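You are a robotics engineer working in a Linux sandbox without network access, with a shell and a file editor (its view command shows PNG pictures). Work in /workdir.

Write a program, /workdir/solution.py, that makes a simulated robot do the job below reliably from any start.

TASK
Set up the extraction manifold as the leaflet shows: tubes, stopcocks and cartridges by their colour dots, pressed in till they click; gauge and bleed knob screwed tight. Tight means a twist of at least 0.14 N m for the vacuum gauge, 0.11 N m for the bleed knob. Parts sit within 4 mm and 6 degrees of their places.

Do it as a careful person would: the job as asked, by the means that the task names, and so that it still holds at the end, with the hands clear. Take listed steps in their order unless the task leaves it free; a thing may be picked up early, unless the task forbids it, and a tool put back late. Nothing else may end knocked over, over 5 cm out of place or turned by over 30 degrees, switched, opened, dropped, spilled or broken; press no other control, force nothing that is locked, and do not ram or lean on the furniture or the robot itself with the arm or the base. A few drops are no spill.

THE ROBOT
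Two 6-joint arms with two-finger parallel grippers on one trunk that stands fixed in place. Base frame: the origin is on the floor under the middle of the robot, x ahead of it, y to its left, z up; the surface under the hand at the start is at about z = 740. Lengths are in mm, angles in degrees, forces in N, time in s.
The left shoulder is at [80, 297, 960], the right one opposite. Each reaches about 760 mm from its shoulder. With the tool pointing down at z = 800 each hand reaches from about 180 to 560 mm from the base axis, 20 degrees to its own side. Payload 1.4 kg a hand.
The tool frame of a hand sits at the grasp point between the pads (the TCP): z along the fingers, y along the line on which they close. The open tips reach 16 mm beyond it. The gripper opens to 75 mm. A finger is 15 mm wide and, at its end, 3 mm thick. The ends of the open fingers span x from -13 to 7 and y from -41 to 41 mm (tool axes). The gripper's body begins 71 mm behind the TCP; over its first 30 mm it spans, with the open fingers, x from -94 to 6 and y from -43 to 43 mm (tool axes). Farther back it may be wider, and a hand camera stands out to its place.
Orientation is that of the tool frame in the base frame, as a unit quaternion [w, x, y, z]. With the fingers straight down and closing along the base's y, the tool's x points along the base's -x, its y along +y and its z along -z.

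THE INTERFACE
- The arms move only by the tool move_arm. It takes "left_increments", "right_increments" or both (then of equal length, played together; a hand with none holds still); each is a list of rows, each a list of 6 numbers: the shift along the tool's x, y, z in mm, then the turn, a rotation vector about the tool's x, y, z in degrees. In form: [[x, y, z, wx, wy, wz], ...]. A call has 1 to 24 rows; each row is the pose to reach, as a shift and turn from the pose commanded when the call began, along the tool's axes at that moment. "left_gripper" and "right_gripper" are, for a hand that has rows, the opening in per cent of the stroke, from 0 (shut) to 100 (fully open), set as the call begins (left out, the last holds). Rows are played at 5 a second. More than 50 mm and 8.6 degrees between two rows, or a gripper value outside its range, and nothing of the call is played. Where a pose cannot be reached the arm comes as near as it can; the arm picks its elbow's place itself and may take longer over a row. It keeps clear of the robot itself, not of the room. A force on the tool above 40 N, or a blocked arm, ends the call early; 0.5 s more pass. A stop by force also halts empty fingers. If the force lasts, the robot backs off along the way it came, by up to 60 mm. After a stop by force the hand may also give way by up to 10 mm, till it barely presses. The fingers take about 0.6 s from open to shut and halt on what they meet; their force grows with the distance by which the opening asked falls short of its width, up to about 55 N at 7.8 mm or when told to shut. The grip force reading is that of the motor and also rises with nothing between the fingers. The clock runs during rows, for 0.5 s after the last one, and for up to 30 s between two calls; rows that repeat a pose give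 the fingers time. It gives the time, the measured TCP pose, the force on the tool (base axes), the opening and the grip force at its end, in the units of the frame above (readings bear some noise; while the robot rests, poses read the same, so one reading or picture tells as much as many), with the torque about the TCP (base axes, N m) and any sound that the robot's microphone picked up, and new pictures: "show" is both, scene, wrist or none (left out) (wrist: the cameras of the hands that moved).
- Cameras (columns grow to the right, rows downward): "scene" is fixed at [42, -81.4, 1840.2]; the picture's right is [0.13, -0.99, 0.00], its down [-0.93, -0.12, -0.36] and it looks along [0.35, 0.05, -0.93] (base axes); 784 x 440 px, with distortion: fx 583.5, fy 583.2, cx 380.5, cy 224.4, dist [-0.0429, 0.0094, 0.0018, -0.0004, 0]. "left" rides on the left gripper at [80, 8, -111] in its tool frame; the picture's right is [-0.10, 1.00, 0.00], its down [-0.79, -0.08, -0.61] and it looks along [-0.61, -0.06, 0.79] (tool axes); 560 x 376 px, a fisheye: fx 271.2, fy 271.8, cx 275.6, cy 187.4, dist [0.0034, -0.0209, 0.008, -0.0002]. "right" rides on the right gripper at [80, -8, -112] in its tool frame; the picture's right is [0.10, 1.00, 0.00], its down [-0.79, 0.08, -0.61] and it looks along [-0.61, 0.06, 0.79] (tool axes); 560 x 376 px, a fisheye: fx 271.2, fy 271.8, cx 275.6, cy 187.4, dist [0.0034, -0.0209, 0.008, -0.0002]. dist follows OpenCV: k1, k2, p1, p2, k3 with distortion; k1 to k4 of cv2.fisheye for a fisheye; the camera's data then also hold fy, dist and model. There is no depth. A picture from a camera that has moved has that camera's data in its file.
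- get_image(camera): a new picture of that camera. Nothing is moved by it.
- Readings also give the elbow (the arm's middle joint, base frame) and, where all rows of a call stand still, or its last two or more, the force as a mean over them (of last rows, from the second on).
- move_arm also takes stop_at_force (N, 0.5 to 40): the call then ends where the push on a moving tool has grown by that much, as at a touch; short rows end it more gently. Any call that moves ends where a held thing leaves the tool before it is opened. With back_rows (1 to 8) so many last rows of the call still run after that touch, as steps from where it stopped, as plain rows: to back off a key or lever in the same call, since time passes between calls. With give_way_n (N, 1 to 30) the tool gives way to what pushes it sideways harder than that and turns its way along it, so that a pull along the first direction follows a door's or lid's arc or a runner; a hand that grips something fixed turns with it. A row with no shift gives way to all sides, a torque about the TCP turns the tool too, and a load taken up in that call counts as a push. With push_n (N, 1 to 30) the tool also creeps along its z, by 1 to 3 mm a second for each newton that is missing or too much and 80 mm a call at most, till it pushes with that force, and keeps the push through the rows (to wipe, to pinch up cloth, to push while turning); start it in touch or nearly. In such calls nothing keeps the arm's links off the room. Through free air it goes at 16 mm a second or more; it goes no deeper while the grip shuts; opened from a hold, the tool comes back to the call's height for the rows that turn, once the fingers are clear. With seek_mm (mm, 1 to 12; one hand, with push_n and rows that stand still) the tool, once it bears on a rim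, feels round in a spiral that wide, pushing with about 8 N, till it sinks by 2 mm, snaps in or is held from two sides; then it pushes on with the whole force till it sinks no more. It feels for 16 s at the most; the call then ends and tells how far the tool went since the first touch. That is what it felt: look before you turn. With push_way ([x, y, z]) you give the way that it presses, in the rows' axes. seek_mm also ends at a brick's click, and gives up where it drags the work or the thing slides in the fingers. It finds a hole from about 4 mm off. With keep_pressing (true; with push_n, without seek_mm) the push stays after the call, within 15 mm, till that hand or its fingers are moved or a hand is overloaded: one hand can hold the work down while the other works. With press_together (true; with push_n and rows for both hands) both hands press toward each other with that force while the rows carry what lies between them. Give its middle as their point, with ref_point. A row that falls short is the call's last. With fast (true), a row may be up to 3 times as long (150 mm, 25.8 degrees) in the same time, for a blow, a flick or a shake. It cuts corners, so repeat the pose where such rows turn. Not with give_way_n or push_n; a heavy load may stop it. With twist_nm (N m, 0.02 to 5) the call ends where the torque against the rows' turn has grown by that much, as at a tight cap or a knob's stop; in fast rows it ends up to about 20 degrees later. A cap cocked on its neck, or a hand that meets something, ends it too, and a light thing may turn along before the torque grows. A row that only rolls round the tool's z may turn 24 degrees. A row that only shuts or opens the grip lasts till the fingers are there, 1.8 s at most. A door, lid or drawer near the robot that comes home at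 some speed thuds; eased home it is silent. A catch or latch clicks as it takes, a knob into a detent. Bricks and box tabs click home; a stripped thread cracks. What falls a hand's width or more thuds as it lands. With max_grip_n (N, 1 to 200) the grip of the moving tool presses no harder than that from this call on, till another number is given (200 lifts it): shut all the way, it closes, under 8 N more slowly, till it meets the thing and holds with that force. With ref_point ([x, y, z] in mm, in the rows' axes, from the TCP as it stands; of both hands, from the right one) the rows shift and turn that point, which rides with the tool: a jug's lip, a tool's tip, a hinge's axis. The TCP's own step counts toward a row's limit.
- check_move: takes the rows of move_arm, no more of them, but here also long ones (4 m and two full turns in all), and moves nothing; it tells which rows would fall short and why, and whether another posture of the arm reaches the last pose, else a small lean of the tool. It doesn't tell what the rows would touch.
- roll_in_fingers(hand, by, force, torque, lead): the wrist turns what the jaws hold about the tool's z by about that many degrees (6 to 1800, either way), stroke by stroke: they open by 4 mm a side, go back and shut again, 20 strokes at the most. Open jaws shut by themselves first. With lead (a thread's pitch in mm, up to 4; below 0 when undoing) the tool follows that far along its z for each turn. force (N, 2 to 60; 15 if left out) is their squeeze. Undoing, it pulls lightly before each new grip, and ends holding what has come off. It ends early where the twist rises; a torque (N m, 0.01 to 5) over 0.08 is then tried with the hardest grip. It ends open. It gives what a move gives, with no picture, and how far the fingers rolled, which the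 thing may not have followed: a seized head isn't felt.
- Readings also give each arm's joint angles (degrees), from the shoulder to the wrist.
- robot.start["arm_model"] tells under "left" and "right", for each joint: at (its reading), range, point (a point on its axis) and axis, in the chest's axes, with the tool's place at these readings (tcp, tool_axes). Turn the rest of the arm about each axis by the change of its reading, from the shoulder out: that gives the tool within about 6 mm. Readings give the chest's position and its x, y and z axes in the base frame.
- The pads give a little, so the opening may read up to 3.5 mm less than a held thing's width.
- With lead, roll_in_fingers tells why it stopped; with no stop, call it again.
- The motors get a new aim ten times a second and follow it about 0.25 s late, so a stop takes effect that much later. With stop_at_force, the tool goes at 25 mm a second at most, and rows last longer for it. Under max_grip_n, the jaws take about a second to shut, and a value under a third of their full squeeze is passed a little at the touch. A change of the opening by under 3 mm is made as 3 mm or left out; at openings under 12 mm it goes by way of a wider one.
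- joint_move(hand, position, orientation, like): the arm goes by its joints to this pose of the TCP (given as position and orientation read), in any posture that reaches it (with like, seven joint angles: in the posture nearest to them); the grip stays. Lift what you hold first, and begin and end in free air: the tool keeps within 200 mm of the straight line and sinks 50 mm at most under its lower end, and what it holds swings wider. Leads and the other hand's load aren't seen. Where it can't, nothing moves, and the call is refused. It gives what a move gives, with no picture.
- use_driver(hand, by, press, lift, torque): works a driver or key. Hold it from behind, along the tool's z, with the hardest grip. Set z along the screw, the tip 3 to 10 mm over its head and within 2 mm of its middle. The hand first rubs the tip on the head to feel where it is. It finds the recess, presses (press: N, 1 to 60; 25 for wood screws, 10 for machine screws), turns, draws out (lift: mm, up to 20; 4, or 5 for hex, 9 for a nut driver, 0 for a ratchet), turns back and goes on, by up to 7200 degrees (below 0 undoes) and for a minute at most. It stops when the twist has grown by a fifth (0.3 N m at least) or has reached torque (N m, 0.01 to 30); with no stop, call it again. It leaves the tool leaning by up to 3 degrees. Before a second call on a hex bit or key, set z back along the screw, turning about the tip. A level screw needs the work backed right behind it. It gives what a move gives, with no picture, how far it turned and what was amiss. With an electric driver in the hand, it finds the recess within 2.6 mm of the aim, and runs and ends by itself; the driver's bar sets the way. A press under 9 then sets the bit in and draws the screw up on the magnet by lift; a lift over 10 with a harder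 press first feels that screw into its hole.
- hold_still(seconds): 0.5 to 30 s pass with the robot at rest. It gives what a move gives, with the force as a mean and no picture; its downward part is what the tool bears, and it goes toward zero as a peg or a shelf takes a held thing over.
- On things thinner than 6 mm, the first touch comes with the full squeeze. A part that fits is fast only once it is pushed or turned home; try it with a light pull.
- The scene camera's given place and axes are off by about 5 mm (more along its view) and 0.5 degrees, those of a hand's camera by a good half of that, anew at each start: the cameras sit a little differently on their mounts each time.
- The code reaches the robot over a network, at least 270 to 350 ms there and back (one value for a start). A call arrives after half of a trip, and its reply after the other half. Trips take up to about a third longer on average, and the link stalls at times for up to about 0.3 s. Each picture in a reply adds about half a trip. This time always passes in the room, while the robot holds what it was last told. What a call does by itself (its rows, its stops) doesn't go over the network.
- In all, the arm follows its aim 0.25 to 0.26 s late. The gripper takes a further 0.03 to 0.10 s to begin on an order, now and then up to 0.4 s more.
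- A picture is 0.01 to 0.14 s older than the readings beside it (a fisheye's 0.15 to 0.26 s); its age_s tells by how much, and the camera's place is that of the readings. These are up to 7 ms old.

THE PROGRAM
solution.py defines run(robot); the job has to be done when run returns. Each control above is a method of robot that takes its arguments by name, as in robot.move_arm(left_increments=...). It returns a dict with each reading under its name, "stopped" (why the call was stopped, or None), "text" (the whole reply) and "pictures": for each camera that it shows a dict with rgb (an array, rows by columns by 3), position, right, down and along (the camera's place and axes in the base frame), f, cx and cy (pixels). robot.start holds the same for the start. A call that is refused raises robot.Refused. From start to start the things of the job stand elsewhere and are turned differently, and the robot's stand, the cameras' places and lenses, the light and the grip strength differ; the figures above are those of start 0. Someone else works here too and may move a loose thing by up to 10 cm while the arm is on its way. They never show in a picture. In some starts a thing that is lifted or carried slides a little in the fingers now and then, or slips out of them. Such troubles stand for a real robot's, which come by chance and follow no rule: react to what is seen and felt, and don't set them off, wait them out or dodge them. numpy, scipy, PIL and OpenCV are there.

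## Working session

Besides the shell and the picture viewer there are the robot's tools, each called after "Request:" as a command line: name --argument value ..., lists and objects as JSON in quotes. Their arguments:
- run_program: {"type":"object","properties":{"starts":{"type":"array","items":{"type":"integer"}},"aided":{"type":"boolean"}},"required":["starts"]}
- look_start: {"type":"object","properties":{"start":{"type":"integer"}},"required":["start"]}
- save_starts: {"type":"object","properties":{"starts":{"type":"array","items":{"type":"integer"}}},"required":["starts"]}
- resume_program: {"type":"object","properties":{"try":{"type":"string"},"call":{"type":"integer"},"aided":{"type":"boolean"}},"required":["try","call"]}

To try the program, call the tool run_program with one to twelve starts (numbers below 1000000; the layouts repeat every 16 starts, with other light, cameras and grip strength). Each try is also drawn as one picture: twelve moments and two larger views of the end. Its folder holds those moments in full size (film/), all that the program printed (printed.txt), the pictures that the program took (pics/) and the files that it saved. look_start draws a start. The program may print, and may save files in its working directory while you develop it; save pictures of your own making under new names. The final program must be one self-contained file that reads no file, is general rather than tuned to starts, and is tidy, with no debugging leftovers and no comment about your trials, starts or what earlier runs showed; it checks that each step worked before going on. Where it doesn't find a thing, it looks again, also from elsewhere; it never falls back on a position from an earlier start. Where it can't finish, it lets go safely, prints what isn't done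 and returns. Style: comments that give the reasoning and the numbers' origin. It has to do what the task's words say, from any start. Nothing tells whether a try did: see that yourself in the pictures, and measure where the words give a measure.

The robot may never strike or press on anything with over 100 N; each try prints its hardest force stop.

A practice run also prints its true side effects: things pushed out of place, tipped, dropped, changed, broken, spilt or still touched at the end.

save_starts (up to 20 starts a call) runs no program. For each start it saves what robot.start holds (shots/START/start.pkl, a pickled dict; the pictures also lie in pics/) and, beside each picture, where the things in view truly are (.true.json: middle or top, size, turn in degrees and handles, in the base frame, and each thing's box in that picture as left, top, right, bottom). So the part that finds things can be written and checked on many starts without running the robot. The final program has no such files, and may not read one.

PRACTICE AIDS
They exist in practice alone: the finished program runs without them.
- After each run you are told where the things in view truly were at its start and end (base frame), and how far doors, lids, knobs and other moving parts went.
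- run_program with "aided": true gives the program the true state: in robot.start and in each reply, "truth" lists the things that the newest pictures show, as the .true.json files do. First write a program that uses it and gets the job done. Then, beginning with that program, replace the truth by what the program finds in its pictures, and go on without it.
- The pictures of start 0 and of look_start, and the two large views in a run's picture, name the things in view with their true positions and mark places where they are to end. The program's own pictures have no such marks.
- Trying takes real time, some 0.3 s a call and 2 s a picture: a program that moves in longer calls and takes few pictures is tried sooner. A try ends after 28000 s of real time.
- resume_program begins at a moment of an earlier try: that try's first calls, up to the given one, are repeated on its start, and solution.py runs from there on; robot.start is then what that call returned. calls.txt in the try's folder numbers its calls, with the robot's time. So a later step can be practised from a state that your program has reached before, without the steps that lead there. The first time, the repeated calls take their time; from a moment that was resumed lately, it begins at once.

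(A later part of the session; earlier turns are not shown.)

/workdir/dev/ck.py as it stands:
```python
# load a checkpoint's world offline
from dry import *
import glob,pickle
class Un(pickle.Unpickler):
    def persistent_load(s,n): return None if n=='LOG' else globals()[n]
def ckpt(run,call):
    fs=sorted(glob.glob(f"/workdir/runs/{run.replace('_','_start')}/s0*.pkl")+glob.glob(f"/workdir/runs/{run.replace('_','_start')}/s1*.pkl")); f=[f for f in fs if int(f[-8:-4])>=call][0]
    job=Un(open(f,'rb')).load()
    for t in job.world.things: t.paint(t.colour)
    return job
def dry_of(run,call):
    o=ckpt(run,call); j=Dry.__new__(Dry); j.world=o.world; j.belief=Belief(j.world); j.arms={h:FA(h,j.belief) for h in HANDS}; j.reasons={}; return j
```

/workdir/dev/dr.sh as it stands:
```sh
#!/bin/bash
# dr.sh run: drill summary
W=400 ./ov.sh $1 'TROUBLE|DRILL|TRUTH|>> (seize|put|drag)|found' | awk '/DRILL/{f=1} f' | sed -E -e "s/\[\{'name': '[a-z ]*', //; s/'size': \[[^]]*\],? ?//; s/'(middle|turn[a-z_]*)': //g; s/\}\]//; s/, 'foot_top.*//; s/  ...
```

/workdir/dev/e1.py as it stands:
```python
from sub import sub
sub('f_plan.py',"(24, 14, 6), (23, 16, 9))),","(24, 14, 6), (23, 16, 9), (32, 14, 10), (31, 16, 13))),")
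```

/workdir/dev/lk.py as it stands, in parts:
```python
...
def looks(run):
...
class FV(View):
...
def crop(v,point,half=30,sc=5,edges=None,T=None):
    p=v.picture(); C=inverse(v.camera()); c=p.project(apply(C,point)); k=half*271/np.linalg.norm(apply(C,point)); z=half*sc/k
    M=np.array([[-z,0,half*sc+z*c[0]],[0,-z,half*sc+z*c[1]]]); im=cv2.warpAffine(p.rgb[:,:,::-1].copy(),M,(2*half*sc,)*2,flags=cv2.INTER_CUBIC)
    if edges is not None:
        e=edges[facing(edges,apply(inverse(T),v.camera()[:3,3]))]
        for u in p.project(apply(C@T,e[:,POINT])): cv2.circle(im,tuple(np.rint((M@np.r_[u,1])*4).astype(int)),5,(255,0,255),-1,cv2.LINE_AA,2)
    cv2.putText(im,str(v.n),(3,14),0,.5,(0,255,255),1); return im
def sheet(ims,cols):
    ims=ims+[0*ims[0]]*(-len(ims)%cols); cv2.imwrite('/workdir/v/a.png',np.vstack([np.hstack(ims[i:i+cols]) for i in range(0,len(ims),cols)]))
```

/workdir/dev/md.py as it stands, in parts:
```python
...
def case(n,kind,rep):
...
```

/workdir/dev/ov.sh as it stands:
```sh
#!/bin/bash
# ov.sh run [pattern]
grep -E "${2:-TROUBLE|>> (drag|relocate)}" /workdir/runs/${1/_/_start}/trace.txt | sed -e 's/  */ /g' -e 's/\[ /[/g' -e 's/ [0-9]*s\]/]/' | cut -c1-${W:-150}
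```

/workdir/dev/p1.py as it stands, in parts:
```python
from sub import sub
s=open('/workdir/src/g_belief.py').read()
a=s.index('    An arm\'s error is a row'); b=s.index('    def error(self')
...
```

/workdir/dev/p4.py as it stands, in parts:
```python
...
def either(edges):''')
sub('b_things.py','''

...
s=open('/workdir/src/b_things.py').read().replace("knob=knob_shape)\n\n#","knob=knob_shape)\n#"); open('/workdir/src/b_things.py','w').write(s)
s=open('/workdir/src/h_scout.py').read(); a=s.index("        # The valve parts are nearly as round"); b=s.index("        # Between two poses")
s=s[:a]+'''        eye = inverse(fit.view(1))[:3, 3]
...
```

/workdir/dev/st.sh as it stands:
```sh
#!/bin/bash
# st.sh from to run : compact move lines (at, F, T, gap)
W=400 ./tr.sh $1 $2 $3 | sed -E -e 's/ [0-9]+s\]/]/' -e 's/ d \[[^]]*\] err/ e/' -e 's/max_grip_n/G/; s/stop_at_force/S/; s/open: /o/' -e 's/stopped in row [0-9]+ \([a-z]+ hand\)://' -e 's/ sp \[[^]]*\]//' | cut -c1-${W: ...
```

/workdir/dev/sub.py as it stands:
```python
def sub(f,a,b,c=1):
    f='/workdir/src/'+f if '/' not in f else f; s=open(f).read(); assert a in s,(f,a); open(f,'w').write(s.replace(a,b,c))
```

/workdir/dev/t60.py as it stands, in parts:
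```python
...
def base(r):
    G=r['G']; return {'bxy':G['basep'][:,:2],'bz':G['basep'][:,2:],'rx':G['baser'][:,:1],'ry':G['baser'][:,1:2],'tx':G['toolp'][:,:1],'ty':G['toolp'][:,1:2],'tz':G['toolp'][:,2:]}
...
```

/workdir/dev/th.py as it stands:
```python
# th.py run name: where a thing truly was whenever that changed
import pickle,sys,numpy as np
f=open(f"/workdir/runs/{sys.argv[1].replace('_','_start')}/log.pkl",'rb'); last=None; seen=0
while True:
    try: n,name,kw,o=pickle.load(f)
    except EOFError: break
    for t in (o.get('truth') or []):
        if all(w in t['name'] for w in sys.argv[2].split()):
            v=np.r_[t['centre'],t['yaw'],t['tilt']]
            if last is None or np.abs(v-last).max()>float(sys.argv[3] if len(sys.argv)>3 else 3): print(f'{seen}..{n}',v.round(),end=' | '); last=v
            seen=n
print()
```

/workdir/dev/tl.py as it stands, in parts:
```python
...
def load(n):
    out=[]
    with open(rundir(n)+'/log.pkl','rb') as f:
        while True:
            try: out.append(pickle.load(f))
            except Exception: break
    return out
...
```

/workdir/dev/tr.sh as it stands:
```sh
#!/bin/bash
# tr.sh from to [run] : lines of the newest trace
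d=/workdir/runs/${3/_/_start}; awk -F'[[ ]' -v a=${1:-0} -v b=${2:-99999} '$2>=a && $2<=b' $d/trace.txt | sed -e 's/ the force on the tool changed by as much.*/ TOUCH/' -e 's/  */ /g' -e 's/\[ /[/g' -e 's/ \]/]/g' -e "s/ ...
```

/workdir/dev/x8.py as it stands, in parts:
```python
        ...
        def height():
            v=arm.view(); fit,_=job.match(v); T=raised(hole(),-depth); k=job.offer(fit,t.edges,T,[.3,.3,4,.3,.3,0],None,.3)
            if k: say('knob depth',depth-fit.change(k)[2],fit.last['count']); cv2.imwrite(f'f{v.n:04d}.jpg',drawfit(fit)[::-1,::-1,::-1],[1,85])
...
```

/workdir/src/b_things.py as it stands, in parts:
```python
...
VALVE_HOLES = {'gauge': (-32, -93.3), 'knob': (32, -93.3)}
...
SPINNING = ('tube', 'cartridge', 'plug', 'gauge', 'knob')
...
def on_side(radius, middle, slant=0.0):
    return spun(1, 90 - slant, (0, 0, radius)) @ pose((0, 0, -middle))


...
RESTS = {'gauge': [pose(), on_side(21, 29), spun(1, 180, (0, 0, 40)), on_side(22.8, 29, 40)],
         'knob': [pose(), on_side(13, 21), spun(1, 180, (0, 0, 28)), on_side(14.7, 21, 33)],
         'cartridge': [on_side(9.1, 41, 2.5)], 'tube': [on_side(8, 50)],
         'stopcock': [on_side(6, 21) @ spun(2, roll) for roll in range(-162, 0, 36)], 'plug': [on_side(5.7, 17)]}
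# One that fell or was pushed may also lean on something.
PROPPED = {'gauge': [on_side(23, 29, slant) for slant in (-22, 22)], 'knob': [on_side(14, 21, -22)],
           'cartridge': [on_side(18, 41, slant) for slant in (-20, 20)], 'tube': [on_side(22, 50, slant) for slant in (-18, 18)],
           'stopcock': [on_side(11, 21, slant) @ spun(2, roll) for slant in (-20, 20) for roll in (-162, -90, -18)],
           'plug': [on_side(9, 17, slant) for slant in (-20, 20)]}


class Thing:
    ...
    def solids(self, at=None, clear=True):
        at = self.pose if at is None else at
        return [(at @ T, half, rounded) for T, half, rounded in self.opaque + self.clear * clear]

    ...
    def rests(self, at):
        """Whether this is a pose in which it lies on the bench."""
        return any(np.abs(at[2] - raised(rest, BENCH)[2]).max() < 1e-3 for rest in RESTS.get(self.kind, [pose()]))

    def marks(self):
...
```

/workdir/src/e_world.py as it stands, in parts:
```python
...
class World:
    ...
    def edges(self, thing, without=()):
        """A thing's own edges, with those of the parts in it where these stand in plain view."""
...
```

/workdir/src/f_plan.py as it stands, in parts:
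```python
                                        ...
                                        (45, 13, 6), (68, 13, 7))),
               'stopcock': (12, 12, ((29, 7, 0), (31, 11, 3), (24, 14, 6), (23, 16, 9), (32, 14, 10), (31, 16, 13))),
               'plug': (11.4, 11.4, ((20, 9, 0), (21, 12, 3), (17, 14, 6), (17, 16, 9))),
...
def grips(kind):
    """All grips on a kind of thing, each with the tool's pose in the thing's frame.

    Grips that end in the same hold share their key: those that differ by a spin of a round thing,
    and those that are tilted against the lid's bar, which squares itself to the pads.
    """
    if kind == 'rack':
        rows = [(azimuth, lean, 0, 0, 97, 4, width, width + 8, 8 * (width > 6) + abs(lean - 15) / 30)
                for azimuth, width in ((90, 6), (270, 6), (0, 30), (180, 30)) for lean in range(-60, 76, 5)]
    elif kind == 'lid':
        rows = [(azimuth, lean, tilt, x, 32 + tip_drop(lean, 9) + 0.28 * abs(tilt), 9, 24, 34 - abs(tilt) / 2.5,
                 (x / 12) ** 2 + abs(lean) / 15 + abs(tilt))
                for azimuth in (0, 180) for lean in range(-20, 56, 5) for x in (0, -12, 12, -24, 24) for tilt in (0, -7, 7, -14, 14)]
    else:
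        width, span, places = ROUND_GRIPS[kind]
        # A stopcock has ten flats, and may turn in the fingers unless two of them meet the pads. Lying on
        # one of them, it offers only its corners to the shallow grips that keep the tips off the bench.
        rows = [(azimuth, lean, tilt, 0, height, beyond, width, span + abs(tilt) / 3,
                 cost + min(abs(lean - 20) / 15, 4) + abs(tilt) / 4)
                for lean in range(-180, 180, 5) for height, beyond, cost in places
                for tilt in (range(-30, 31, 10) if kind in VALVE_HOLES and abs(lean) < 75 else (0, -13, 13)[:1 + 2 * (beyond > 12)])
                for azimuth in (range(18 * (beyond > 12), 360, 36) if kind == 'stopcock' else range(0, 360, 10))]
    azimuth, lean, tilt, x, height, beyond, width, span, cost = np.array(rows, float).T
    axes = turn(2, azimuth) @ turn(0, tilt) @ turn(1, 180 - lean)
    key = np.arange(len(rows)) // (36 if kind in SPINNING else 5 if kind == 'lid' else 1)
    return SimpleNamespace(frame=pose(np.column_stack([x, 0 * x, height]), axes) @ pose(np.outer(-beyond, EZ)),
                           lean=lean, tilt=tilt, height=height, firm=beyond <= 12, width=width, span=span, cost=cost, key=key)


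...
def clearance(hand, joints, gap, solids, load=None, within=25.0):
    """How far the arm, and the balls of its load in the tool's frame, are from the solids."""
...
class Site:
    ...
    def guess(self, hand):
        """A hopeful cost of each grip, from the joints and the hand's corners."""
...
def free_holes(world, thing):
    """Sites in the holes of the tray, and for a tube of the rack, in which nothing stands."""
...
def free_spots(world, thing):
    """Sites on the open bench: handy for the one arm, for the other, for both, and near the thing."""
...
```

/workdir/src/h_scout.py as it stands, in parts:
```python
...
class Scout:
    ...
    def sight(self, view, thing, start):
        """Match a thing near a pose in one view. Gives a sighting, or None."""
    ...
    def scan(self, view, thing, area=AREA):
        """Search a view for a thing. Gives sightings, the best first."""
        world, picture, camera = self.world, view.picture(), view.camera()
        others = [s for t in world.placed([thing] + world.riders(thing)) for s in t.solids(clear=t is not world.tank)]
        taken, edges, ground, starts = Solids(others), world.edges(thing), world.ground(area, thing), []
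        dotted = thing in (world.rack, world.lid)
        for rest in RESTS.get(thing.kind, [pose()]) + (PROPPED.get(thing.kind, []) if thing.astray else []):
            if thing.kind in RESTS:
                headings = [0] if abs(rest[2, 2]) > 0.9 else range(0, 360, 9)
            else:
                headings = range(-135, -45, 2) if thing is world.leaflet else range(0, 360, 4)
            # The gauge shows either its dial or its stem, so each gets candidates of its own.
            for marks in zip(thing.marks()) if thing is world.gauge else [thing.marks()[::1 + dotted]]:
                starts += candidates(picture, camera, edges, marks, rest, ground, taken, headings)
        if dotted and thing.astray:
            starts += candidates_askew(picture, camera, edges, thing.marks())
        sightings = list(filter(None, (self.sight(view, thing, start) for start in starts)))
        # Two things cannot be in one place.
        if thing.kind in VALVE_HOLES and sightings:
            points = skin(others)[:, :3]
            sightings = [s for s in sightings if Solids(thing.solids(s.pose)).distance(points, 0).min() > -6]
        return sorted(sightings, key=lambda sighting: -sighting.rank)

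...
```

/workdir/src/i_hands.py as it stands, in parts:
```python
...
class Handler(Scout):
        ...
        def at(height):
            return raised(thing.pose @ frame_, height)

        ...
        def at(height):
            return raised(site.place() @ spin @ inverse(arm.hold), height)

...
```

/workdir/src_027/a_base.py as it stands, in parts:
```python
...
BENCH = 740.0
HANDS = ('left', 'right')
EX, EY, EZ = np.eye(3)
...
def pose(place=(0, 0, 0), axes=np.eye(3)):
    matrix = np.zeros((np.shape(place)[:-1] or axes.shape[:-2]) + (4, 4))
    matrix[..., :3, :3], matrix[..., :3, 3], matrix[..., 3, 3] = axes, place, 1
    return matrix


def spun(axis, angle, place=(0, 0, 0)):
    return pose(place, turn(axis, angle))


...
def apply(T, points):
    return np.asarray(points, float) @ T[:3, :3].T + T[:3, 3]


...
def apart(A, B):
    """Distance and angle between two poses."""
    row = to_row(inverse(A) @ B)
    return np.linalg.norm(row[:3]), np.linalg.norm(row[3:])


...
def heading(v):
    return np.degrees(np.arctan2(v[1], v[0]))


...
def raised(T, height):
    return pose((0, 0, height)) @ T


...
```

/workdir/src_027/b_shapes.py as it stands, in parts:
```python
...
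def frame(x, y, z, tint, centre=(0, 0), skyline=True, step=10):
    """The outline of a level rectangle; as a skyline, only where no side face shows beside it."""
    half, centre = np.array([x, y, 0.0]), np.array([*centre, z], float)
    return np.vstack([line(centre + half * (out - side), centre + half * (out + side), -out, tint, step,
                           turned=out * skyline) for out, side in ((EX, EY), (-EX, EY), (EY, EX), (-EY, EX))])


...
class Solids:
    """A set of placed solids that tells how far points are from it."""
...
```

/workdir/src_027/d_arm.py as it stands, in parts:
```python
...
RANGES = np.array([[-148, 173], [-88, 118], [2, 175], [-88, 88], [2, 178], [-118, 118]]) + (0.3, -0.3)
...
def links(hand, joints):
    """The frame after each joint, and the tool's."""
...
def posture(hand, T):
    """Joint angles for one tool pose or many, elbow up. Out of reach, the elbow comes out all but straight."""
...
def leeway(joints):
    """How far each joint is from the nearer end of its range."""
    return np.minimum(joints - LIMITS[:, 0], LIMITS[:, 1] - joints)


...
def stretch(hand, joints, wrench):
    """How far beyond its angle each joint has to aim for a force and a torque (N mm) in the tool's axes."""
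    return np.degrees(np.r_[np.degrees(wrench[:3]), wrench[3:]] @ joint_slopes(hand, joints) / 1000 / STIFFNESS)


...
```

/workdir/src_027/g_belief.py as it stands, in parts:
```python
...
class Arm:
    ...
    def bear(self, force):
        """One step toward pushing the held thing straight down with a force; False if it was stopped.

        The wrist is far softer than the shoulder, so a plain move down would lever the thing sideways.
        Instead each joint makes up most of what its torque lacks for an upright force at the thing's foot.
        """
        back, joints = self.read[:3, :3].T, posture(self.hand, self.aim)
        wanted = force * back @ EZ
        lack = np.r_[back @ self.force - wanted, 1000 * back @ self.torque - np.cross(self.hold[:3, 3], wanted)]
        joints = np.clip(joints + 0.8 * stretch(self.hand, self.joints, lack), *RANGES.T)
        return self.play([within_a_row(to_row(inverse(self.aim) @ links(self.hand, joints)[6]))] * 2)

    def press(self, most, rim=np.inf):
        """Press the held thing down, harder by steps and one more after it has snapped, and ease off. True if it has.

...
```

```bash
cd /workdir/dev; f(){ W=400 ./st.sh $1 $2 $3 | grep -v -E "offset|CHECK|look" | sed -E 's/gap [0-9.]+//; s/\.[0-9]?([] ])/\1/g' | cut -c1-110; echo; }; f 651 658 027_70; f 757 763 027_72; f 256 261 028_0; f 601 607 028_13; f 482 487 028_7
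```

```text
[651] l 2 e [31 -41 67] 17 at [465 -223 945] F [1 -2 15] T [-16 -11 2]  
[652] l 2 e [40 -51 78] 21 at [465 -223 941] F [0 -1 20] T [-13 -6 -1]  
[653] l 2 e [47 -59 82] 23 at [465 -222 934] F [1 -2 21] T [-10 -10 2]  heard: snap
[654] l 2 e [63 -80 110] 32 at [472 -232 949] F [-1 2 3] T [3 -3 -4]   the arm was blocked; the commanded pose
[655] l 2 e [-4 4 -12] 3 at [472 -231 951] F [1 0 2] T [5 3 0]  
[655] >> release off [2 -4 -0] tilt 3.1
[656] l 1 e [-1 -0 -1] 0 at [471 -231 950] F [-1 1 2] T [-11 -8 1]  
[657] l 1 e [-6 7 -15] 4 at [465 -223 936] F [-0 0 0] T [-1 -5 -2]  {o27.0}
[658] l 7 e [-1 2 -4] 0 at [464 -221 980] F [0 -0 0] T [-4 -2 0]  
[658] >> seize blue cartridge@tray[63 0 4] left lean55 tilt0 h45

[757] l 2 e [44 -43 72] 19 at [526 -141 942] F [2 -2 16] T [-19 -19 1]  
[758] l 2 e [48 -47 76] 21 at [524 -140 937] F [0 -1 17] T [-22 -17 0]  heard: snap
[759] l 2 e [67 -66 103] 29 at [530 -148 948] F [-3 3 6] T [5 -1 -2]   the arm was blocked; the commanded pose
[760] l 2 e [-5 5 -16] 3 at [530 -148 951] F [-1 0 0] T [-4 -2 -1]  
[760] >> release off [2 -2 -1] tilt 0.9
[761] l 1 e [-0 0 -1] 0 at [529 -148 949] F [0 -0 5] T [7 6 0]  
[762] l 1 e [-6 6 -15] 3 at [522 -142 936] F [-1 1 -0] T [2 0 4]  {o33.0}
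[763] l 7 e [0 0 0] 0 at [522 -142 985] F [2 -0 0] T [1 -4 1]  
[763] >> seize yellow cartridge@tray[21 0 4] left lean55 tilt0 h45

[256] l 2 e [41 -42 68] 18 at [466 -168 894] F [1 -1 15] T [-30 -27 3]  
[257] l 2 e [50 -54 80] 22 at [467 -167 892] F [0 -0 20] T [-27 -23 0]  
[258] l 2 e [65 -72 103] 30 at [472 -174 904] F [-5 5 6] T [-10 -10 1]   the arm was blocked; the commanded po
[259] l 2 e [-4 5 -13] 3 at [472 -175 908] F [-1 0 2] T [-13 -7 -1]  
[260] l 2 e [4 0 3] 1 at [470 -175 905] F [1 -0 4] T [-16 -16 0]  
[261] l 2 e [9 -8 20] 4 at [470 -173 903] F [1 0 8] T [-19 -12 0]  

[601] l 2 e [45 -33 75] 20 at [463 -5 896] F [0 0 17] T [-13 -14 2]  
[602] l 2 e [54 -42 83] 23 at [462 -4 891] F [3 -2 17] T [-20 -23 -4]  
[603] l 2 e [71 -57 110] 31 at [468 -8 906] F [0 -0 2] T [-9 -4 2]   the arm was blocked; the commanded pose i
[604] l 4 e [-2 3 -13] 3 at [465 -6 908] F [0 0 0] T [-4 1 0]  
[605] l 4 e [-1 2 -5] 1 at [462 -4 914] F [-0 0 -0] T [-2 1 2]  
[607] l 2 e [-1 -0 1] 0 at [462 -7 914] F [-0 -0 1] T [1 6 1]  {S: 8}

[482] l 2 e [33 -37 79] 20 at [396 -67 947] F [1 -1 17] T [-18 -13 2]  
[483] l 2 e [40 -45 87] 23 at [397 -67 942] F [-0 0 19] T [-27 -19 3]  
[484] l 2 e [55 -61 115] 31 at [400 -71 955] F [0 -1 -0] T [-21 -17 -2]   the arm was blocked; the commanded p
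[485] l 2 e [5 -6 21] 4 at [398 -71 952] F [4 -6 3] T [-24 -25 2]  
[486] l 2 e [11 -8 30] 6 at [396 -72 948] F [5 -5 4] T [-27 -24 4]  
[487] l 2 e [15 -17 46] 10 at [397 -71 946] F [3 -3 9] T [-23 -18 1]  
```

```bash
cd /workdir/dev; python - <<'E'
from sub import sub
sub('g_belief.py',"""        joints = np.clip(joints + 0.8 * stretch(self.hand, self.joints, lack), *RANGES.T)
""","""        joints = np.clip(joints + 0.8 * stretch(self.hand, self.joints, lack), *RANGES.T)
        # An aim 120 mm or 25 degrees from the hand counts as a blocked arm, and the robot drops it.
        excess = max(1, *np.divide(apart(self.read, links(self.hand, joints)[6]), (114, 23.5)))
        joints = self.joints + (joints - self.joints) / excess
""")
E
./dr.sh 028_7 0 260 | grep -v -E "slipped out|TRUTH \[\]|no stopcock to"| head -8;  ./dr.sh 028_9 0 260 | head -5; python th.py 028_2 'red stopcock' 2 | cut -c300-1300; W=200 ./st.sh 236 246 028_2 | grep -E "look|gap" | cut -c1-140
```

```text
[88] DRILL drop tube [297 24 860]
[179] TROUBLE no hand can look there
[179] TROUBLE no hand can look there
[91] DRILL drop tube [458 57 796]
[93] TROUBLE the tube slipped out
0.] | 218..219 [280.  18. 778.  -3.  90.] | 220..221 [278.  20. 763.  -2.  90.] | 222..223 [278.  20. 753.  -2.  90.] | 224..225 [279.  18. 746.  -2.  90.] | 225..226 [277.  18. 745.   8.  88.] | 236..237 [273.  21. 748.  -9. 100.] | 237..238 [273.  20. 775.  -8.  99.] | 238..239 [324.  10. 830. 105.  54.] | 239..240 [398.  89. 832. 138.  17.] | 240..241 [454. 146. 808. 139.  17.] | 242..243 [454. 148. 799. 138.  17.] | 244..245 [454. 147. 791. 138.  16.] | 247..248 [454. 147. 787. 139.  17.] | 249..250 [459. 146. 786. 138.  17.] | 250..251 [457. 146. 797. 138.  18.] | 251..252 [454. 148. 797. 139.  18.] | 253..254 [453. 147.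 791. 139.  18.] | 255..256 [461. 144. 787. 138.  18.] | 257..258 [458. 145. 798. 138.  18.] | 258..259 [454. 147. 799. 139.  20.] | 260..261 [455. 147. 791. 138.  20.] | 262..263 [462. 144. 787. 138.  18.] | 264..265 [461. 144. 798. 138.  19.] | 265..266 [455. 147. 798. 138.  20.] | 267..268 [453. 147. 792. 138.  20.] | 268..269 [454. 147. 789. 138.  20.] | 269..27
[236] l 5 e [0. -0.4 0.6] 0.4 at [278.9 -0.7 759.2] F [0.5 1.5 0.9] T [0 2 -2] gap 32.4 {S: 6}
[237] l 1 e [-0.4 0.5 -0.3] 0.2 at [278.5 0.2 758.3] F [0.3 -1.2 0.1] T [3 2 4] gap 10.0 {G: 200, o0.0}
[238] l 4 e [0.9 -0.9 -1.6] 0.4 at [279.3 -0.7 786.8] F [-0.8 -0.4 -1.3] T [-1 -2 -1] gap 10.0 
[239] l 14 e [0.5 0. -1.4] 0.5 at [331.6 3.3 853.3] F [1.5 -0.8 0.1] T [-4 0 2] gap 10.0 
[240] l 13 e [1. -0.6 -1.2] 0.5 at [393.3 95.7 853.4] F [1.4 -1.7 0.2] T [4 2 2] gap 10.0 
[241] l 6 e [0.1 -1.1 -0.4] 0.3 at [448.9 151.8 829.3] F [-0.5 -0.3 0.] T [-1 2 1] gap 10.0 
[242] look l d [-0.2 0.2 0.3 -0.1 -0.1 0.1] lid:28/93 tray:301/81 leaflet:22/65 HELD?
[243] l 3 e [0.1 0.7 0.8] 0.4 at [449.2 153.7 820.5] F [0.3 -0.3 0.4] T [-2 -2 2] gap 10.0 
[244] look l d [-0.3 -0.3 -0. 0. -0. 0.] lid:29/97 tray:252/74 leaflet:20/80 HELD?
[245] l 4 e [0. 1.5 -0.2] 0.4 at [448.8 153.5 813.] F [1. 0.1 0.5] T [-1 3 -2] gap 10.0 {S: 8}
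[246] l 2 e [-0.3 -1. 0.8] 0.3 at [449. 152.2 811.4] F [-0.5 0.5 0.3] T [0 -1 -1] gap 10.0 {S: 8}
```

```bash
cd /workdir/dev; python th.py 028_6 'red stopcock' 6; python th.py 028_7 'yellow collection' 6 | cut -c1-600;  for r in 7 9; do ./dr.sh 028_$r | grep -E "stopcock|plug|cartridge" | grep -v -E "slipped|DRILL"; done; ./ov.sh 028_7 'scan|inspect' | awk '{n=substr($1,2)+0} n>88 && n<130' | head
```

```text
0..0 [419.  97. 779. -77.   0.] | 379..380 [427. 100. 779. -80.   0.] | 400..401 [434. 101. 779. -83.   0.] | 419..420 [443. 104. 779. -87.   0.] | 433..434 [450. 105. 779. -90.   0.] | 453..454 [458. 107. 779. -94.   0.] | 479..480 [465. 109. 779. -97.   0.] | 
0..0 [ 338.  110.  794. -117.    0.] | 85..86 [ 338.  109.  832. -117.    0.] | 86..87 [ 292.   47.  901. -127.    1.] | 87..88 [ 306.   34.  911. -127.    1.] | 88..89 [ 307.   33.  790. -127.    0.] | 427..428 [ 322.   43.  787. -129.   22.] | 429..430 [324.  22. 753. -67.  93.] | 430..431 [320.  31. 748. -69.  90.] | 
[290] seize stopcock@tray[-105 -48 22] left lean25 tilt0 h29
[298] put stopcock@lid[-54 0 35]
[305] found stopcock 39 0 [367 360 746 ] [-0 0 0 ] 28.3
[305] seize stopcock@bench[367 360 745] left lean55 tilt13 h32
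[313] put stopcock@tray[-105 -48 22]
[331] seize stopcock@tray[-105 -48 22] left lean25 tilt0 h29
[342] put stopcock@lid[-54 0 35]
[364] seize plug@tray[105 -48 22] right lean0 tilt0 h20
[375] put plug@lid[90 0 35]
[388] found plug 22 0.65 [293 -196 744] [-0 -0 0] -176.9
[395] TROUBLE the plug is not quite where it seemed
[407] found plug 24 0.86 [312 -183 778] [0 -0 -0] 110.1
[407] TROUBLE the plug was not seen where it had been
[407] TROUBLE no hand gets at the plug
[407] seize cartridge@tray[21 0 4] left lean30 tilt0 h45
[415] put cartridge@lid[-54 0 62]
[425] found cartridge 37 0.79 [294 -3 747] [0 -0 0 ] -58.8
[425] seize cartridge@bench[294 -3 747] right lean-110 tilt0 h58
[434] found cartridge 43 0.93 [293 -5 747] [0 -0 0 ] -56.0
[434] TROUBLE the cartridge was not seen where it had been
[434] seize cartridge@bench[293 -5 747] right lean-110 tilt0 h45
[441] put cartridge@bench[250 26 747]
[454] seize cartridge@bench[249 25 747] left lean75 tilt0 h45
[466] put cartridge@lid[-54 0 62]
[493] TROUBLE the cartridge was not heard to click
[307] seize stopcock@tray[21 -48 22] right lean20 tilt0 h29
[315] put stopcock@lid[-90 0 35]
[332] found stopcock 31 0.82 [345 140 773] [-1 -0 0] 93.6
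[332] seize stopcock@bench[344 138 774] right lean60 tilt13 h32
[340] put stopcock@tray[21 -48 22]
[360] seize stopcock@tray[21 -48 22] left lean30 tilt0 h29
[366] put stopcock@lid[-90 0 35]
[391] seize plug@tray[105 -48 22] right lean15 tilt0 h20
[402] put plug@lid[90 0 35]
[488] found plug 23 0.82 [302 -111 745] [0 0 0 ] 25.2
[488] seize plug@bench[302 -110 746] right lean90 tilt0 h21
[495] put plug@bench[301 -59 745]
[504] seize plug@bench[302 -59 745] right lean75 tilt0 h21
[511] put plug@lid[90 0 35]
[528] seize cartridge@tray[-63 -0 4] left lean35 tilt0 h45
[538] put cartridge@lid[-90 0 62]
[543] seize cartridge@tray[-63 -0 4] left lean35 tilt0 h45
[550] put cartridge@lid[-90 0 62]
[90] >> inspect yellow tube [313.3 12.3] missed 0
[96] scan yellow tube 96 7/79@309,140^0.3 2/67@348,97^-0.3 -3/42@304,32^0.3
[108] scan yellow tube 108 8/67@426,83^-0.3 4/48@460,98^0.2 2/42@435,86^0.3
[110] scan yellow tube 110 -1/50@331,149^0.0 -3/43@314,138^-0.3 -5/40@330,133^0.0
```

```bash
cd /workdir/dev; grep -E "seize.*(cartridge|tube).*tilt-?13" ../runs/02[4-8]_*/trace.txt | cut -c9-150; grep -E "seize.*(gauge|knob).*tilt-?[1-9]" ../runs/02[4-8]_*/trace.txt | cut -c9-150 | sed 's/  */ /g'; cat t82.py; sed -n 1,40p lk.py
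```

```text
024_start5/trace.txt:[429 1938s] >> seize blue cartridge@bench[481.4  18.5 747.2] left lean110 tilt13 h68
026_start53/trace.txt:[445 2676s] >> seize blue cartridge@bench[481.5  16.3 747.2] left lean110 tilt13 h68
027_start77/trace.txt:[325 1452s] >> seize purple cartridge@bench[395.9 533.2 747.2] left lean75 tilt13 h68
024_start34/trace.txt:[137 651s] >> seize knob@bench[ 215.6 -295.3 753. ] right lean60 tilt-10 h22
024_start34/trace.txt:[139 657s] >> seize knob@bench[ 215.6 -295.3 753. ] right lean60 tilt-10 h22
024_start41/trace.txt:[60 308s] >> seize gauge@bench[ 628.9 -202.1 739.8] right lean25 tilt10 h30
024_start46/trace.txt:[114 594s] >> seize knob@bench[ 644.5 -129.8 753. ] right lean-55 tilt-10 h18
027_start67/trace.txt:[59 369s] >> seize gauge@bench[633.4 -74.3 739.4] right lean45 tilt-10 h30
027_start73/trace.txt:[60 337s] >> seize gauge@bench[ 626. -204.7 739.9] right lean25 tilt10 h30
from lk import *
run,call,name=sys.argv[1:4]
L=looks(run); j=ckpt(run,int(call)); ims=[]; w=j.world; t=[t for t in w.things if t.name==name.replace('_',' ')][0]
for n in map(int,sys.argv[4:]):
    r=L[n]; v=FV(j,r)
    for o in w.things:
        if o.name in r['things']: o.pose=r['things'][o.name][0]
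    ref=[L[m]['things'][t.name][0] for m in sorted(L) if m>=n and t.name in L[m]['things']][1]; mid=apply(ref,(0,0,20))
    t.astray=True; t.seat=None; t0=time.time(); S=j.scan(v,t,[(mid[0]-140,mid[0]+140),(mid[1]-140,mid[1]+140)])
    print(n,f'{time.time()-t0:.0f}s',' '.join(f'{s.merit:.0f}/{s.share*100:.0f}@{s.middle[0]:.0f},{s.middle[1]:.0f},{s.middle[2]:.0f}h{heading(s.pose[:,2]):.0f}^{s.pose[2,2]:.1f}r{s.pose[2,0]:.1f}' for s in S[:4]))
    ims.append(crop(v,S[0].middle,35,3,w.edges(t),S[0].pose) if S else crop(v,mid,35,3))
sheet(ims,7)
# recorded looks of a run: picture + tool pose
from ck import *
def looks(run):
    d='/workdir/runs/'+run.replace('_','_start'); L={}
    with open(d+'/looks.pkl','rb') as f:
        while True:
            try: r=pickle.load(f); L[r['n']]=r
            except EOFError: break
    with open(d+'/log.pkl','rb') as f:
        while True:
            try: n,name,kw,o=pickle.load(f)
            except EOFError: break
            if n in L: L[n]['data']=o['pictures'][L[n]['hand']]
    return L
def data_of(r):
    p=dict(r['data']); p['rgb']=cv2.imdecode(np.frombuffer(p['rgb'],np.uint8),1); return p
class FV(View):
    def __init__(s,j,r):
        s.arm=j.arms[r['hand']]; s.arm.mount=r['mount']; s.data=data_of(r); s.gap=r['gap']; s.T=r['tool']; s.joints=posture(r['hand'],s.T); s.load=None; s.n=r['n']
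    def tool(s): return s.T
def crop(v,point,half=30,sc=5,edges=None,T=None):
    p=v.picture(); C=inverse(v.camera()); c=p.project(apply(C,point)); k=half*271/np.linalg.norm(apply(C,point)); z=half*sc/k
    M=np.array([[-z,0,half*sc+z*c[0]],[0,-z,half*sc+z*c[1]]]); im=cv2.warpAffine(p.rgb[:,:,::-1].copy(),M,(2*half*sc,)*2,flags=cv2.INTER_CUBIC)
    if edges is not None:
        e=edges[facing(edges,apply(inverse(T),v.camera()[:3,3]))]
        for u in p.project(apply(C@T,e[:,POINT])): cv2.circle(im,tuple(np.rint((M@np.r_[u,1])*4).astype(int)),5,(255,0,255),-1,cv2.LINE_AA,2)
    cv2.putText(im,str(v.n),(3,14),0,.5,(0,255,255),1); return im
def sheet(ims,cols):
    ims=ims+[0*ims[0]]*(-len(ims)%cols); cv2.imwrite('/workdir/v/a.png',np.vstack([np.hstack(ims[i:i+cols]) for i in range(0,len(ims),cols)]))
```

```bash
cd /workdir/dev; python - <<'E'
from sub import sub
sub('b_things.py',"""         'cartridge': [on_side(9.1, 41, 2.5)], 'tube': [on_side(8, 50)],
         'stopcock': [on_side(6, 21) @ spun(2, roll) for roll in range(-162, 0, 36)], 'plug': [on_side(5.7, 17)]}
# One that fell or was pushed may also lean on something.
PROPPED = {'gauge': [on_side(23, 29, slant) for slant in (-22, 22)], 'knob': [on_side(14, 21, -22)],
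           'cartridge': [on_side(18, 41, slant) for slant in (-20, 20)], 'tube': [on_side(22, 50, slant) for slant in (-18, 18)],
           'stopcock': [on_side(11, 21, slant) @ spun(2, roll) for slant in (-20, 20) for roll in (-162, -90, -18)],
""","""         'cartridge': [on_side(9.1, 41, 2.5)], 'tube': [on_side(8, 50)],
         'stopcock': [on_side(6, 21) @ spun(2, roll) for roll in (-162, -18)], 'plug': [on_side(5.7, 17)]}
# One that fell or was pushed may also have landed on its end, or lean on something.
ON_END = {'cartridge': [pose(), spun(1, 180, (0, 0, 74))], 'tube': [pose()], 'stopcock': [pose()], 'plug': [pose()]}
PROPPED = {'gauge': [on_side(23, 29, slant) for slant in (-22, 22)], 'knob': [on_side(14, 21, -22)],
           'cartridge': [on_side(18, 41, slant) for slant in (-20, 20)], 'tube': [on_side(22, 50, slant) for slant in (-18, 18)],
           'stopcock': [on_side(6 + abs(slant) / 4, 21, slant) @ spun(2, roll)
                        for slant, roll in ((0, -90), (-20, -162), (-20, -18), (20, -162), (20, -18))],
""")
sub('b_things.py','''        return any(np.abs(at[2] - raised(rest, BENCH)[2]).max() < 1e-3 for rest in RESTS.get(self.kind, [pose()]))
''','''        ways = RESTS.get(self.kind, [pose()]) + ON_END.get(self.kind, [])
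        return any(np.abs(at[2] - raised(rest, BENCH)[2]).max() < 1e-3 for rest in ways)
''')
sub('h_scout.py',"""        for rest in RESTS.get(thing.kind, [pose()]) + (PROPPED.get(thing.kind, []) if thing.astray else []):
            if thing.kind in RESTS:
                headings = [0] if abs(rest[2, 2]) > 0.9 else range(0, 360, 9)
""","""        rare = ON_END.get(thing.kind, []) + PROPPED.get(thing.kind, [])
        for rest in RESTS.get(thing.kind, [pose()]) + rare * thing.astray:
            if thing.kind in RESTS:
                headings = [0] if thing.kind in SPINNING and abs(rest[2, 2]) > 0.9 else range(0, 360, 9)
""")
sub('f_plan.py',"""                for tilt in (range(-30, 31, 10) if kind in VALVE_HOLES and abs(lean) < 75 else (0, -13, 13)[:1 + 2 * (beyond > 12)])
""","""                for tilt in (range(-30, 31, 10) if kind in VALVE_HOLES and abs(lean) < 75
                             else (0, -13, 13) if kind in ('tube', 'cartridge') and beyond > 12 else [0])
""")
E
export OMP_NUM_THREADS=1; (timeout 500 python md.py stopcock 2 0 1 2 3 4 5 6 7 > o1.txt 2>&1 &) ; timeout 500 python md.py stopcock 2 8 9 10 11 12 13 14 15 > o2.txt 2>&1; sleep 15; cat o1.txt o2.txt | sed -E 's/\.?\]/]/g; s/\. +/ /g; s/\[ +/[/g; s/sto://g' | cut -c1-150
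```

```text
BAD 0 0 [444 -114 874] tank [27 -30] h-49^0.0 fetch fetch fetch fetch fetch fetch fetch fetch fetch fetch !gave up on the green stopcock: it takes too
BAD 0 1 [396 18 740] tank [-109 -66] h48^0.0 fetch fetch fetch fetch fetch fetch fetch fetch fetch fetch !gave up on the purple stopcock: it takes too
ok  1 0 [403 86 740] tank [-174 9] h-145^0.0 fetch fetch fetch l-45(19)>tray l15 12s
BAD 1 1 [378 119 770] tank [-209 -14] h-28^0.0 fetch fetch fetch fetch fetch fetch fetch fetch fetch fetch !gave up on the blue stopcock: it takes too
BAD 2 0 [431 44 740] tank [-151 -56] h-162^0.0 fetch fetch fetch fetch fetch fetch fetch fetch fetch fetch !gave up on the yellow stopcock: it takes t
BAD 2 1 [339 -42 740] tank [-54 -138] h-173^0.0 fetch fetch fetch fetch fetch fetch fetch fetch fetch fetch !gave up on the blue stopcock: it takes to
BAD 3 0 [524 63 770] tank [-174 -6] h-61^0.0 fetch fetch fetch fetch fetch fetch fetch fetch fetch fetch !gave up on the yellow stopcock: it takes too
BAD 3 1 [415 55 740] tank [-167 -115] h-96^0.0 fetch fetch fetch fetch fetch fetch fetch fetch fetch fetch !gave up on the blue stopcock: it takes too
BAD 8 0 [419 -71 740] tank [-97 -127] h73^0.0 fetch fetch fetch fetch fetch fetch fetch fetch fetch fetch !gave up on the yellow stopcock: it takes to
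ok  8 1 [603 32 740] tank [-212 49] h-168^0.0 fetch r-45(34)>tray l20>tray r40 6s
ok  9 0 [411 128 770] tank [-245 -81] h179^0.0 fetch l-40(20)>tray r20 6s
ok  9 1 [476 68 740] tank [-178 -23] h62^0.0 l-45(25)>tray l30 3s
ok  10 0 [596 187 740] tank [-217 45] h69^0.0 fetch fetch l-40(23)>tray l40 7s
BAD 10 1 [388 93 740] tank [-115 -158] h16^0.0 fetch fetch fetch fetch fetch fetch fetch fetch fetch fetch !gave up on the green stopcock: it takes to
ok  11 0 [553 146 770] tank [-168 9] h-161^0.0 fetch fetch fetch r-45(20)>bench[373 -80]^0 l-45(22)>tray r35 12s
ok  11 1 [427 210 770] tank [-242 -111] h-161^0.0 l-30(19)>tray l45 3s
ok  12 0 [417 110 740] tank [-228 -54] h130^0.0 l-45(21)>tray r45 4s
BAD 12 1 [474 -18 886] tank [-99 -2] h-149^0.0 fetch fetch fetch fetch fetch fetch fetch fetch fetch fetch !gave up on the green stopcock: it takes to
ok  13 0 [402 183 874] tank [-117 -45] h178^0.0 l-25(15)>tray l20 2s
BAD 13 1 [388 145 740] tank [-80 -64] h-38^0.0 fetch !no hand gets at the yellow stopcock! 2s
BAD 14 0 [604 122 740] tank [-195 116] h-19^0.0 fetch fetch fetch fetch fetch fetch fetch fetch fetch fetch !gave up on the yellow stopcock: it takes 
ok  14 1 [414 -16 740] tank [-80 -88] h-141^0.0 fetch r-45(24)>tray l20>tray r25 7s
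ok  15 0 [427 201 740] tank [-381 23] h-117^0.0 fetch l-45(18)>tray l30 5s
BAD 15 1 [354 -24 740] tank [-154 -43] h143^0.0 fetch fetch fetch fetch fetch fetch fetch fetch fetch fetch !gave up on the green stopcock: it takes t
SUM stopcock 6 16
```

```bash
cd /workdir/dev; cat > t90.py <<'E'
import sys; sys.argv=['md.py','stopcock']
from md import *
j,t,p=case(2,'stopcock',1); w=j.world
def show(s,tag):
    tb=s.table; out=[]
    for h in HANDS:
        g=s.guess(h).min(1); ks=np.flatnonzero(np.isfinite(g)&~tb.firm&(np.abs(tb.lean)<80)&(np.abs(tb.lean)>25))
        az=np.degrees(np.arctan2(-tb.frame[:,0,1],tb.frame[:,1,1])).round()
        ks=[k for k in ks if abs(az[k]) in(18,162)]
        ok=[k for k in ks if np.isfinite(s.best(h,k)[0])]
        out.append(f"{h[0]} guess {sorted(set(tb.lean[ks].astype(int).tolist()))} ok {sorted(set((int(tb.height[k]),int(tb.lean[k])) for k in ok))}")
    print(tag,s.at[:3,3],*out,sep='\n  ')
S=free_spots(w,t); print(len(S))
best=sorted(S,key=lambda s:min(s.guess(h).min(1)[(s.table.lean==50)].min() for h in HANDS))
show(best[0],'spot')
for s in free_holes(w,t)[:2]: show(s,'hole')
E
OMP_NUM_THREADS=1 python t90.py | cut -c1-330
```

```text
92
spot
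  [306. -48. 746.]
  l guess [-75, -70, -65, -60, -55, -50, -45, -40] ok [(31, -45), (31, -40)]
  r guess [-75, 50, 55, 60, 65, 70, 75] ok []
hole
  [428. 226. 762.]
  l guess [-60, -55, -50, -45, -40, -35, -30, 30, 35, 40, 45, 50, 55, 60, 65] ok [(31, -35), (31, -30), (31, 30), (31, 35), (31, 40), (31, 45), (31, 50), (31, 55), (31, 60), (31, 65), (32, -35), (32, -30), (32, 30), (32, 35), (32, 40), (32, 45), (32, 50), (32, 55), (32, 60)]
  r guess [45, 50, 55] ok []
hole
  [428. 226. 762.]
  l guess [30, 35, 40, 45, 50, 55, 60, 65] ok [(31, 30), (31, 35), (31, 40), (31, 45), (31, 50), (31, 55), (31, 60), (31, 65), (32, 30), (32, 35), (32, 40), (32, 45), (32, 50), (32, 55), (32, 60)]
  r guess [40, 45, 50, 55, 60, 65] ok [(31, 40), (31, 60), (31, 65), (32, 60)]
```

```bash
cd /workdir/dev; cat >> t90.py <<'E'
s=best[0]; tb=s.table; g=s.guess('right').min(1)
for k in np.flatnonzero(np.isfinite(g)&np.isin(tb.lean,(50,60))&(tb.height>30)):
    J=posture('right',s.at@tb.frame[k]); print(tb.height[k],tb.lean[k],round(np.degrees(np.arctan2(-tb.frame[k,0,1],tb.frame[k,1,1]))),round(g[k]),'own %.1f others %.1f'%(clearance('right',J,18,s.own),clearance('right',J,18,s.others)),leeway(J).min().round(),[round(clearance('right',posture('right',raised(s.at@tb.frame[k],h)),18,s.others),1) for h in (8,18,30)])
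E
OMP_NUM_THREADS=1 python t90.py | tail -n +11| cut -c1-200
```

```text
  [428. 226. 762.]
  l guess [30, 35, 40, 45, 50, 55, 60, 65] ok [(31, 30), (31, 35), (31, 40), (31, 45), (31, 50), (31, 55), (31, 60), (31, 65), (32, 30), (32, 35), (32, 40), (32, 45), (32, 50), (32, 55), (32, 60)]
  r guess [40, 45, 50, 55, 60, 65] ok [(31, 40), (31, 60), (31, 65), (32, 60)]
32.0 60.0 162 13 own -0.5 others 1.8 29.0 [np.float64(7.1), np.float64(7.1), np.float64(7.1)]
31.0 60.0 162 13 own -0.5 others 3.5 28.0 [np.float64(7.1), np.float64(7.1), np.float64(7.1)]
```

```bash
cd /workdir/dev; cat > t91.py <<'E'
from lk import *
ims=[]
for run,name,ns in (('028_1','red stopcock',(227,229,235)),('028_2','red stopcock',(194,231,422,485)),('028_6','yellow stopcock',(341,510,522)),('028_4','red stopcock',(299,)),('028_7','yellow stopcock',(305,))):
    L=looks(run); j=ckpt(run,150); w=j.world; t=[t for t in w.things if t.name==name][0]
    for n in ns:
        if n not in L: continue
        r=L[n]; v=FV(j,r)
        for o in w.things:
            if o.name in r['things']: o.pose=r['things'][o.name][0]
        P=[L[m]['things'][name][0] for m in sorted(L) if m>=n and name in L[m]['things']][0]; t.seat=None
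        s0=np.sign(np.cross(P[:3,2],EZ)@P[:3,1]); base=spun(2,heading(P[:,2]),apply(P,(0,0,21))*(1,1,0)+BENCH*EZ); out=[]; best=None
        for d in (-18,-6,6,13,20,30):
            T=min((base@on_side(6,21,2)@spun(2,a) for a in (d,180-d)),key=lambda T:apart(T,P)[1]); s=j.sight(v,t,T)
            out.append(f'{d}:{s.merit:.0f}/{s.share*100:.0f}' if s else f'{d}:-')
            if d==13: best=s.pose if s else T
        print(run,n,*out); ims.append(crop(v,apply(P,(0,0,18)),25,4,w.edges(t),best))
sheet(ims,6)
E
OMP_NUM_THREADS=1 python t91.py
```

```text
028_1 229 -18:37/80 -6:12/54 6:18/67 13:19/68 20:21/71 30:21/69
028_1 235 -18:33/78 -6:19/68 6:21/70 13:24/65 20:21/70 30:22/69
028_2 194 -18:30/75 -6:31/75 6:30/73 13:35/80 20:39/86 30:37/91
028_2 231 -18:10/58 -6:22/62 6:17/59 13:14/57 20:21/61 30:23/69
028_2 422 -18:3/42 -6:33/70 6:40/79 13:38/75 20:34/70 30:13/57
028_2 485 -18:20/65 -6:24/69 6:39/85 13:36/81 20:39/82 30:18/65
028_6 341 -18:35/77 -6:21/70 6:22/71 13:29/70 20:21/70 30:22/69
028_6 510 -18:25/64 -6:7/47 6:-7/41 13:-9/42 20:- 30:8/47
028_6 522 -18:4/43 -6:39/76 6:50/89 13:52/91 20:34/70 30:22/56
028_4 299 -18:14/72 -6:-3/41 6:14/57 13:12/57 20:12/57 30:11/55
028_7 305 -18:46/85 -6:57/98 6:52/100 13:46/89 20:43/86 30:41/91
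```

View /workdir/v/a.png

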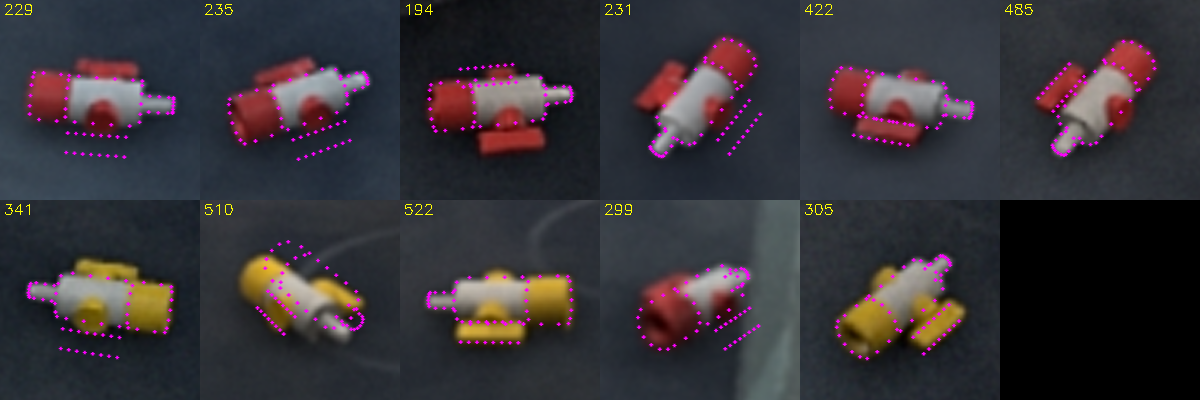

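```bash
cd /workdir/dev; python - <<'E'
from sub import sub
sub('b_things.py',"[on_side(6, 21) @ spun(2, roll) for roll in (-162, -18)]","[on_side(6, 21) @ spun(2, roll) for roll in (6, 174)]")
sub('b_things.py',"""           'stopcock': [on_side(6 + abs(slant) / 4, 21, slant) @ spun(2, roll)
                        for slant, roll in ((0, -90), (-20, -162), (-20, -18), (20, -162), (20, -18))],
""","""           'stopcock': [on_side(11, 21, slant) @ spun(2, roll) for slant in (-20, 20) for roll in (6, 174)],
""")
sub('f_plan.py',"(24, 14, 6), (23, 16, 9), (32, 14, 10), (31, 16, 13))","(32, 13, 6), (31, 14.5, 8), (31, 16, 11))")
sub('f_plan.py',"""        # A stopcock has ten flats, and may turn in the fingers unless two of them meet the pads. Lying on
        # one of them, it offers only its corners to the shallow grips that keep the tips off the bench.
""","""        # A stopcock has ten flats, and may turn in the fingers unless two of them meet the pads.
""")
sub('f_plan.py',"(range(18 * (beyond > 12), 360, 36) if kind == 'stopcock' else range(0, 360, 10))]","range(0, 360, 36 if kind == 'stopcock' else 10)]")
E
cat > t92.py <<'E'
# offline scans for dropped parts against the truth
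from lk import *
import pickle
def truth(run,name):
    f=open(f"/workdir/runs/{run.replace('_','_start')}/log.pkl",'rb'); T={}
    while True:
        try: n,_,kw,o=pickle.load(f)
        except EOFError: return T
        for t in (o.get('truth') or []):
            if all(w in t['name'] for w in name.replace('plug','stopper').split()): T[n]=np.array(t['centre'],float)
ims=[]
for a in sys.argv[1:]:
    run,name,ns=a.split(':'); name=name.replace('_',' '); L=looks(run); TR=truth(run,name)
    for n in map(int,ns.split(',')):
        n=min(m for m in L if m>=n); r=L[n]
        fs=sorted(glob.glob(f"/workdir/runs/{run.replace('_','_start')}/s[01]*.pkl")); j=ckpt(run,max(int(f[-8:-4]) for f in fs if int(f[-8:-4])<=n)); w=j.world; t=[t for t in w.things if t.name==name][0]; v=FV(j,r)
        for o in w.things:
            if o.name in r['things']: o.pose=r['things'][o.name][0]
        mid=TR[min(TR,key=lambda m:abs(m-n-3))]; t.astray=True; t.seat=None; t0=time.time(); S=j.scan(v,t,[(mid[0]-140,mid[0]+140),(mid[1]-140,mid[1]+140)])
        print(run,n,f'{time.time()-t0:.0f}s',' '.join(f'{s.merit:.0f}/{s.share*100:.0f} d{np.hypot(*(apply(s.pose,(0,0,Solids(t.solids(pose())).high.max(0)[2]/2))-mid)[:2]):.0f}^{s.pose[2,2]:.1f}r{s.pose[2,0]:.0f};' for s in S[:4]))
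        ims.append(crop(v,S[0].middle,33,3,w.edges(t),S[0].pose) if S else crop(v,mid,33,3))
sheet(ims,6)
E
OMP_NUM_THREADS=1 python t92.py 028_1:red_stopcock:212,229,235 028_2:red_stopcock:194,231,422,485 028_6:yellow_stopcock:341,510,522 028_4:red_stopcock:299 028_7:yellow_stopcock:305
```

```text
028_1 212 1s 13/77 d4^0.0r-1; 5/58 d3^0.3r-1; 3/58 d3^0.3r-1; -1/47 d18^-0.3r-1;
028_1 229 1s 42/88 d7^-0.0r-1; 37/82 d5^0.0r-1; 33/77 d8^-0.3r-1; 28/71 d12^-0.3r-1;
028_1 235 1s 44/90 d7^0.0r-1; 28/71 d8^-0.3r-1; 26/73 d10^0.3r-1; 27/70 d14^0.2r-1;
028_2 194 1s 57/96 d9^0.0r1; 53/91 d10^0.0r1; 42/79 d9^-0.3r1; 31/75 d9^0.0r-1;
028_2 231 1s 34/79 d2^-0.0r1; 30/72 d3^0.3r1; 24/65 d5^0.3r1; 19/66 d6^-0.3r1;
028_2 422 1s 40/79 d8^0.0r1; 39/77 d5^-0.0r1; 26/73 d5^-0.0r-1; 26/72 d5^0.0r-1;
028_2 485 1s 34/79 d7^-0.0r1; 32/76 d7^-0.0r1; 27/76 d9^-0.3r1; 23/75 d10^-0.3r1;
028_6 341 1s 34/79 d7^0.0r1; 30/75 d7^0.3r1; 28/72 d9^-0.4r1; 13/62 d6^0.0r-1;
028_6 510 1s 22/65 d8^-0.0r-1; 23/71 d20^-0.3r-1; 22/68 d11^-0.3r-1; 8/50 d14^-0.3r1;
028_6 522 1s 45/82 d3^0.0r-1; 32/86 d2^0.0r1; 40/77 d1^0.0r-1; 29/65 d7^0.2r-1;
028_4 299 1s 27/77 d4^0.0r-1; 14/72 d11^0.3r1; 14/57 d4^0.0r1; 10/58 d11^-0.0r-1;
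028_7 305 1s 51/96 d12^0.0r1; 47/94 d12^0.0r1; 40/85 d9^0.2r1; 38/84 d9^0.3r1;
```

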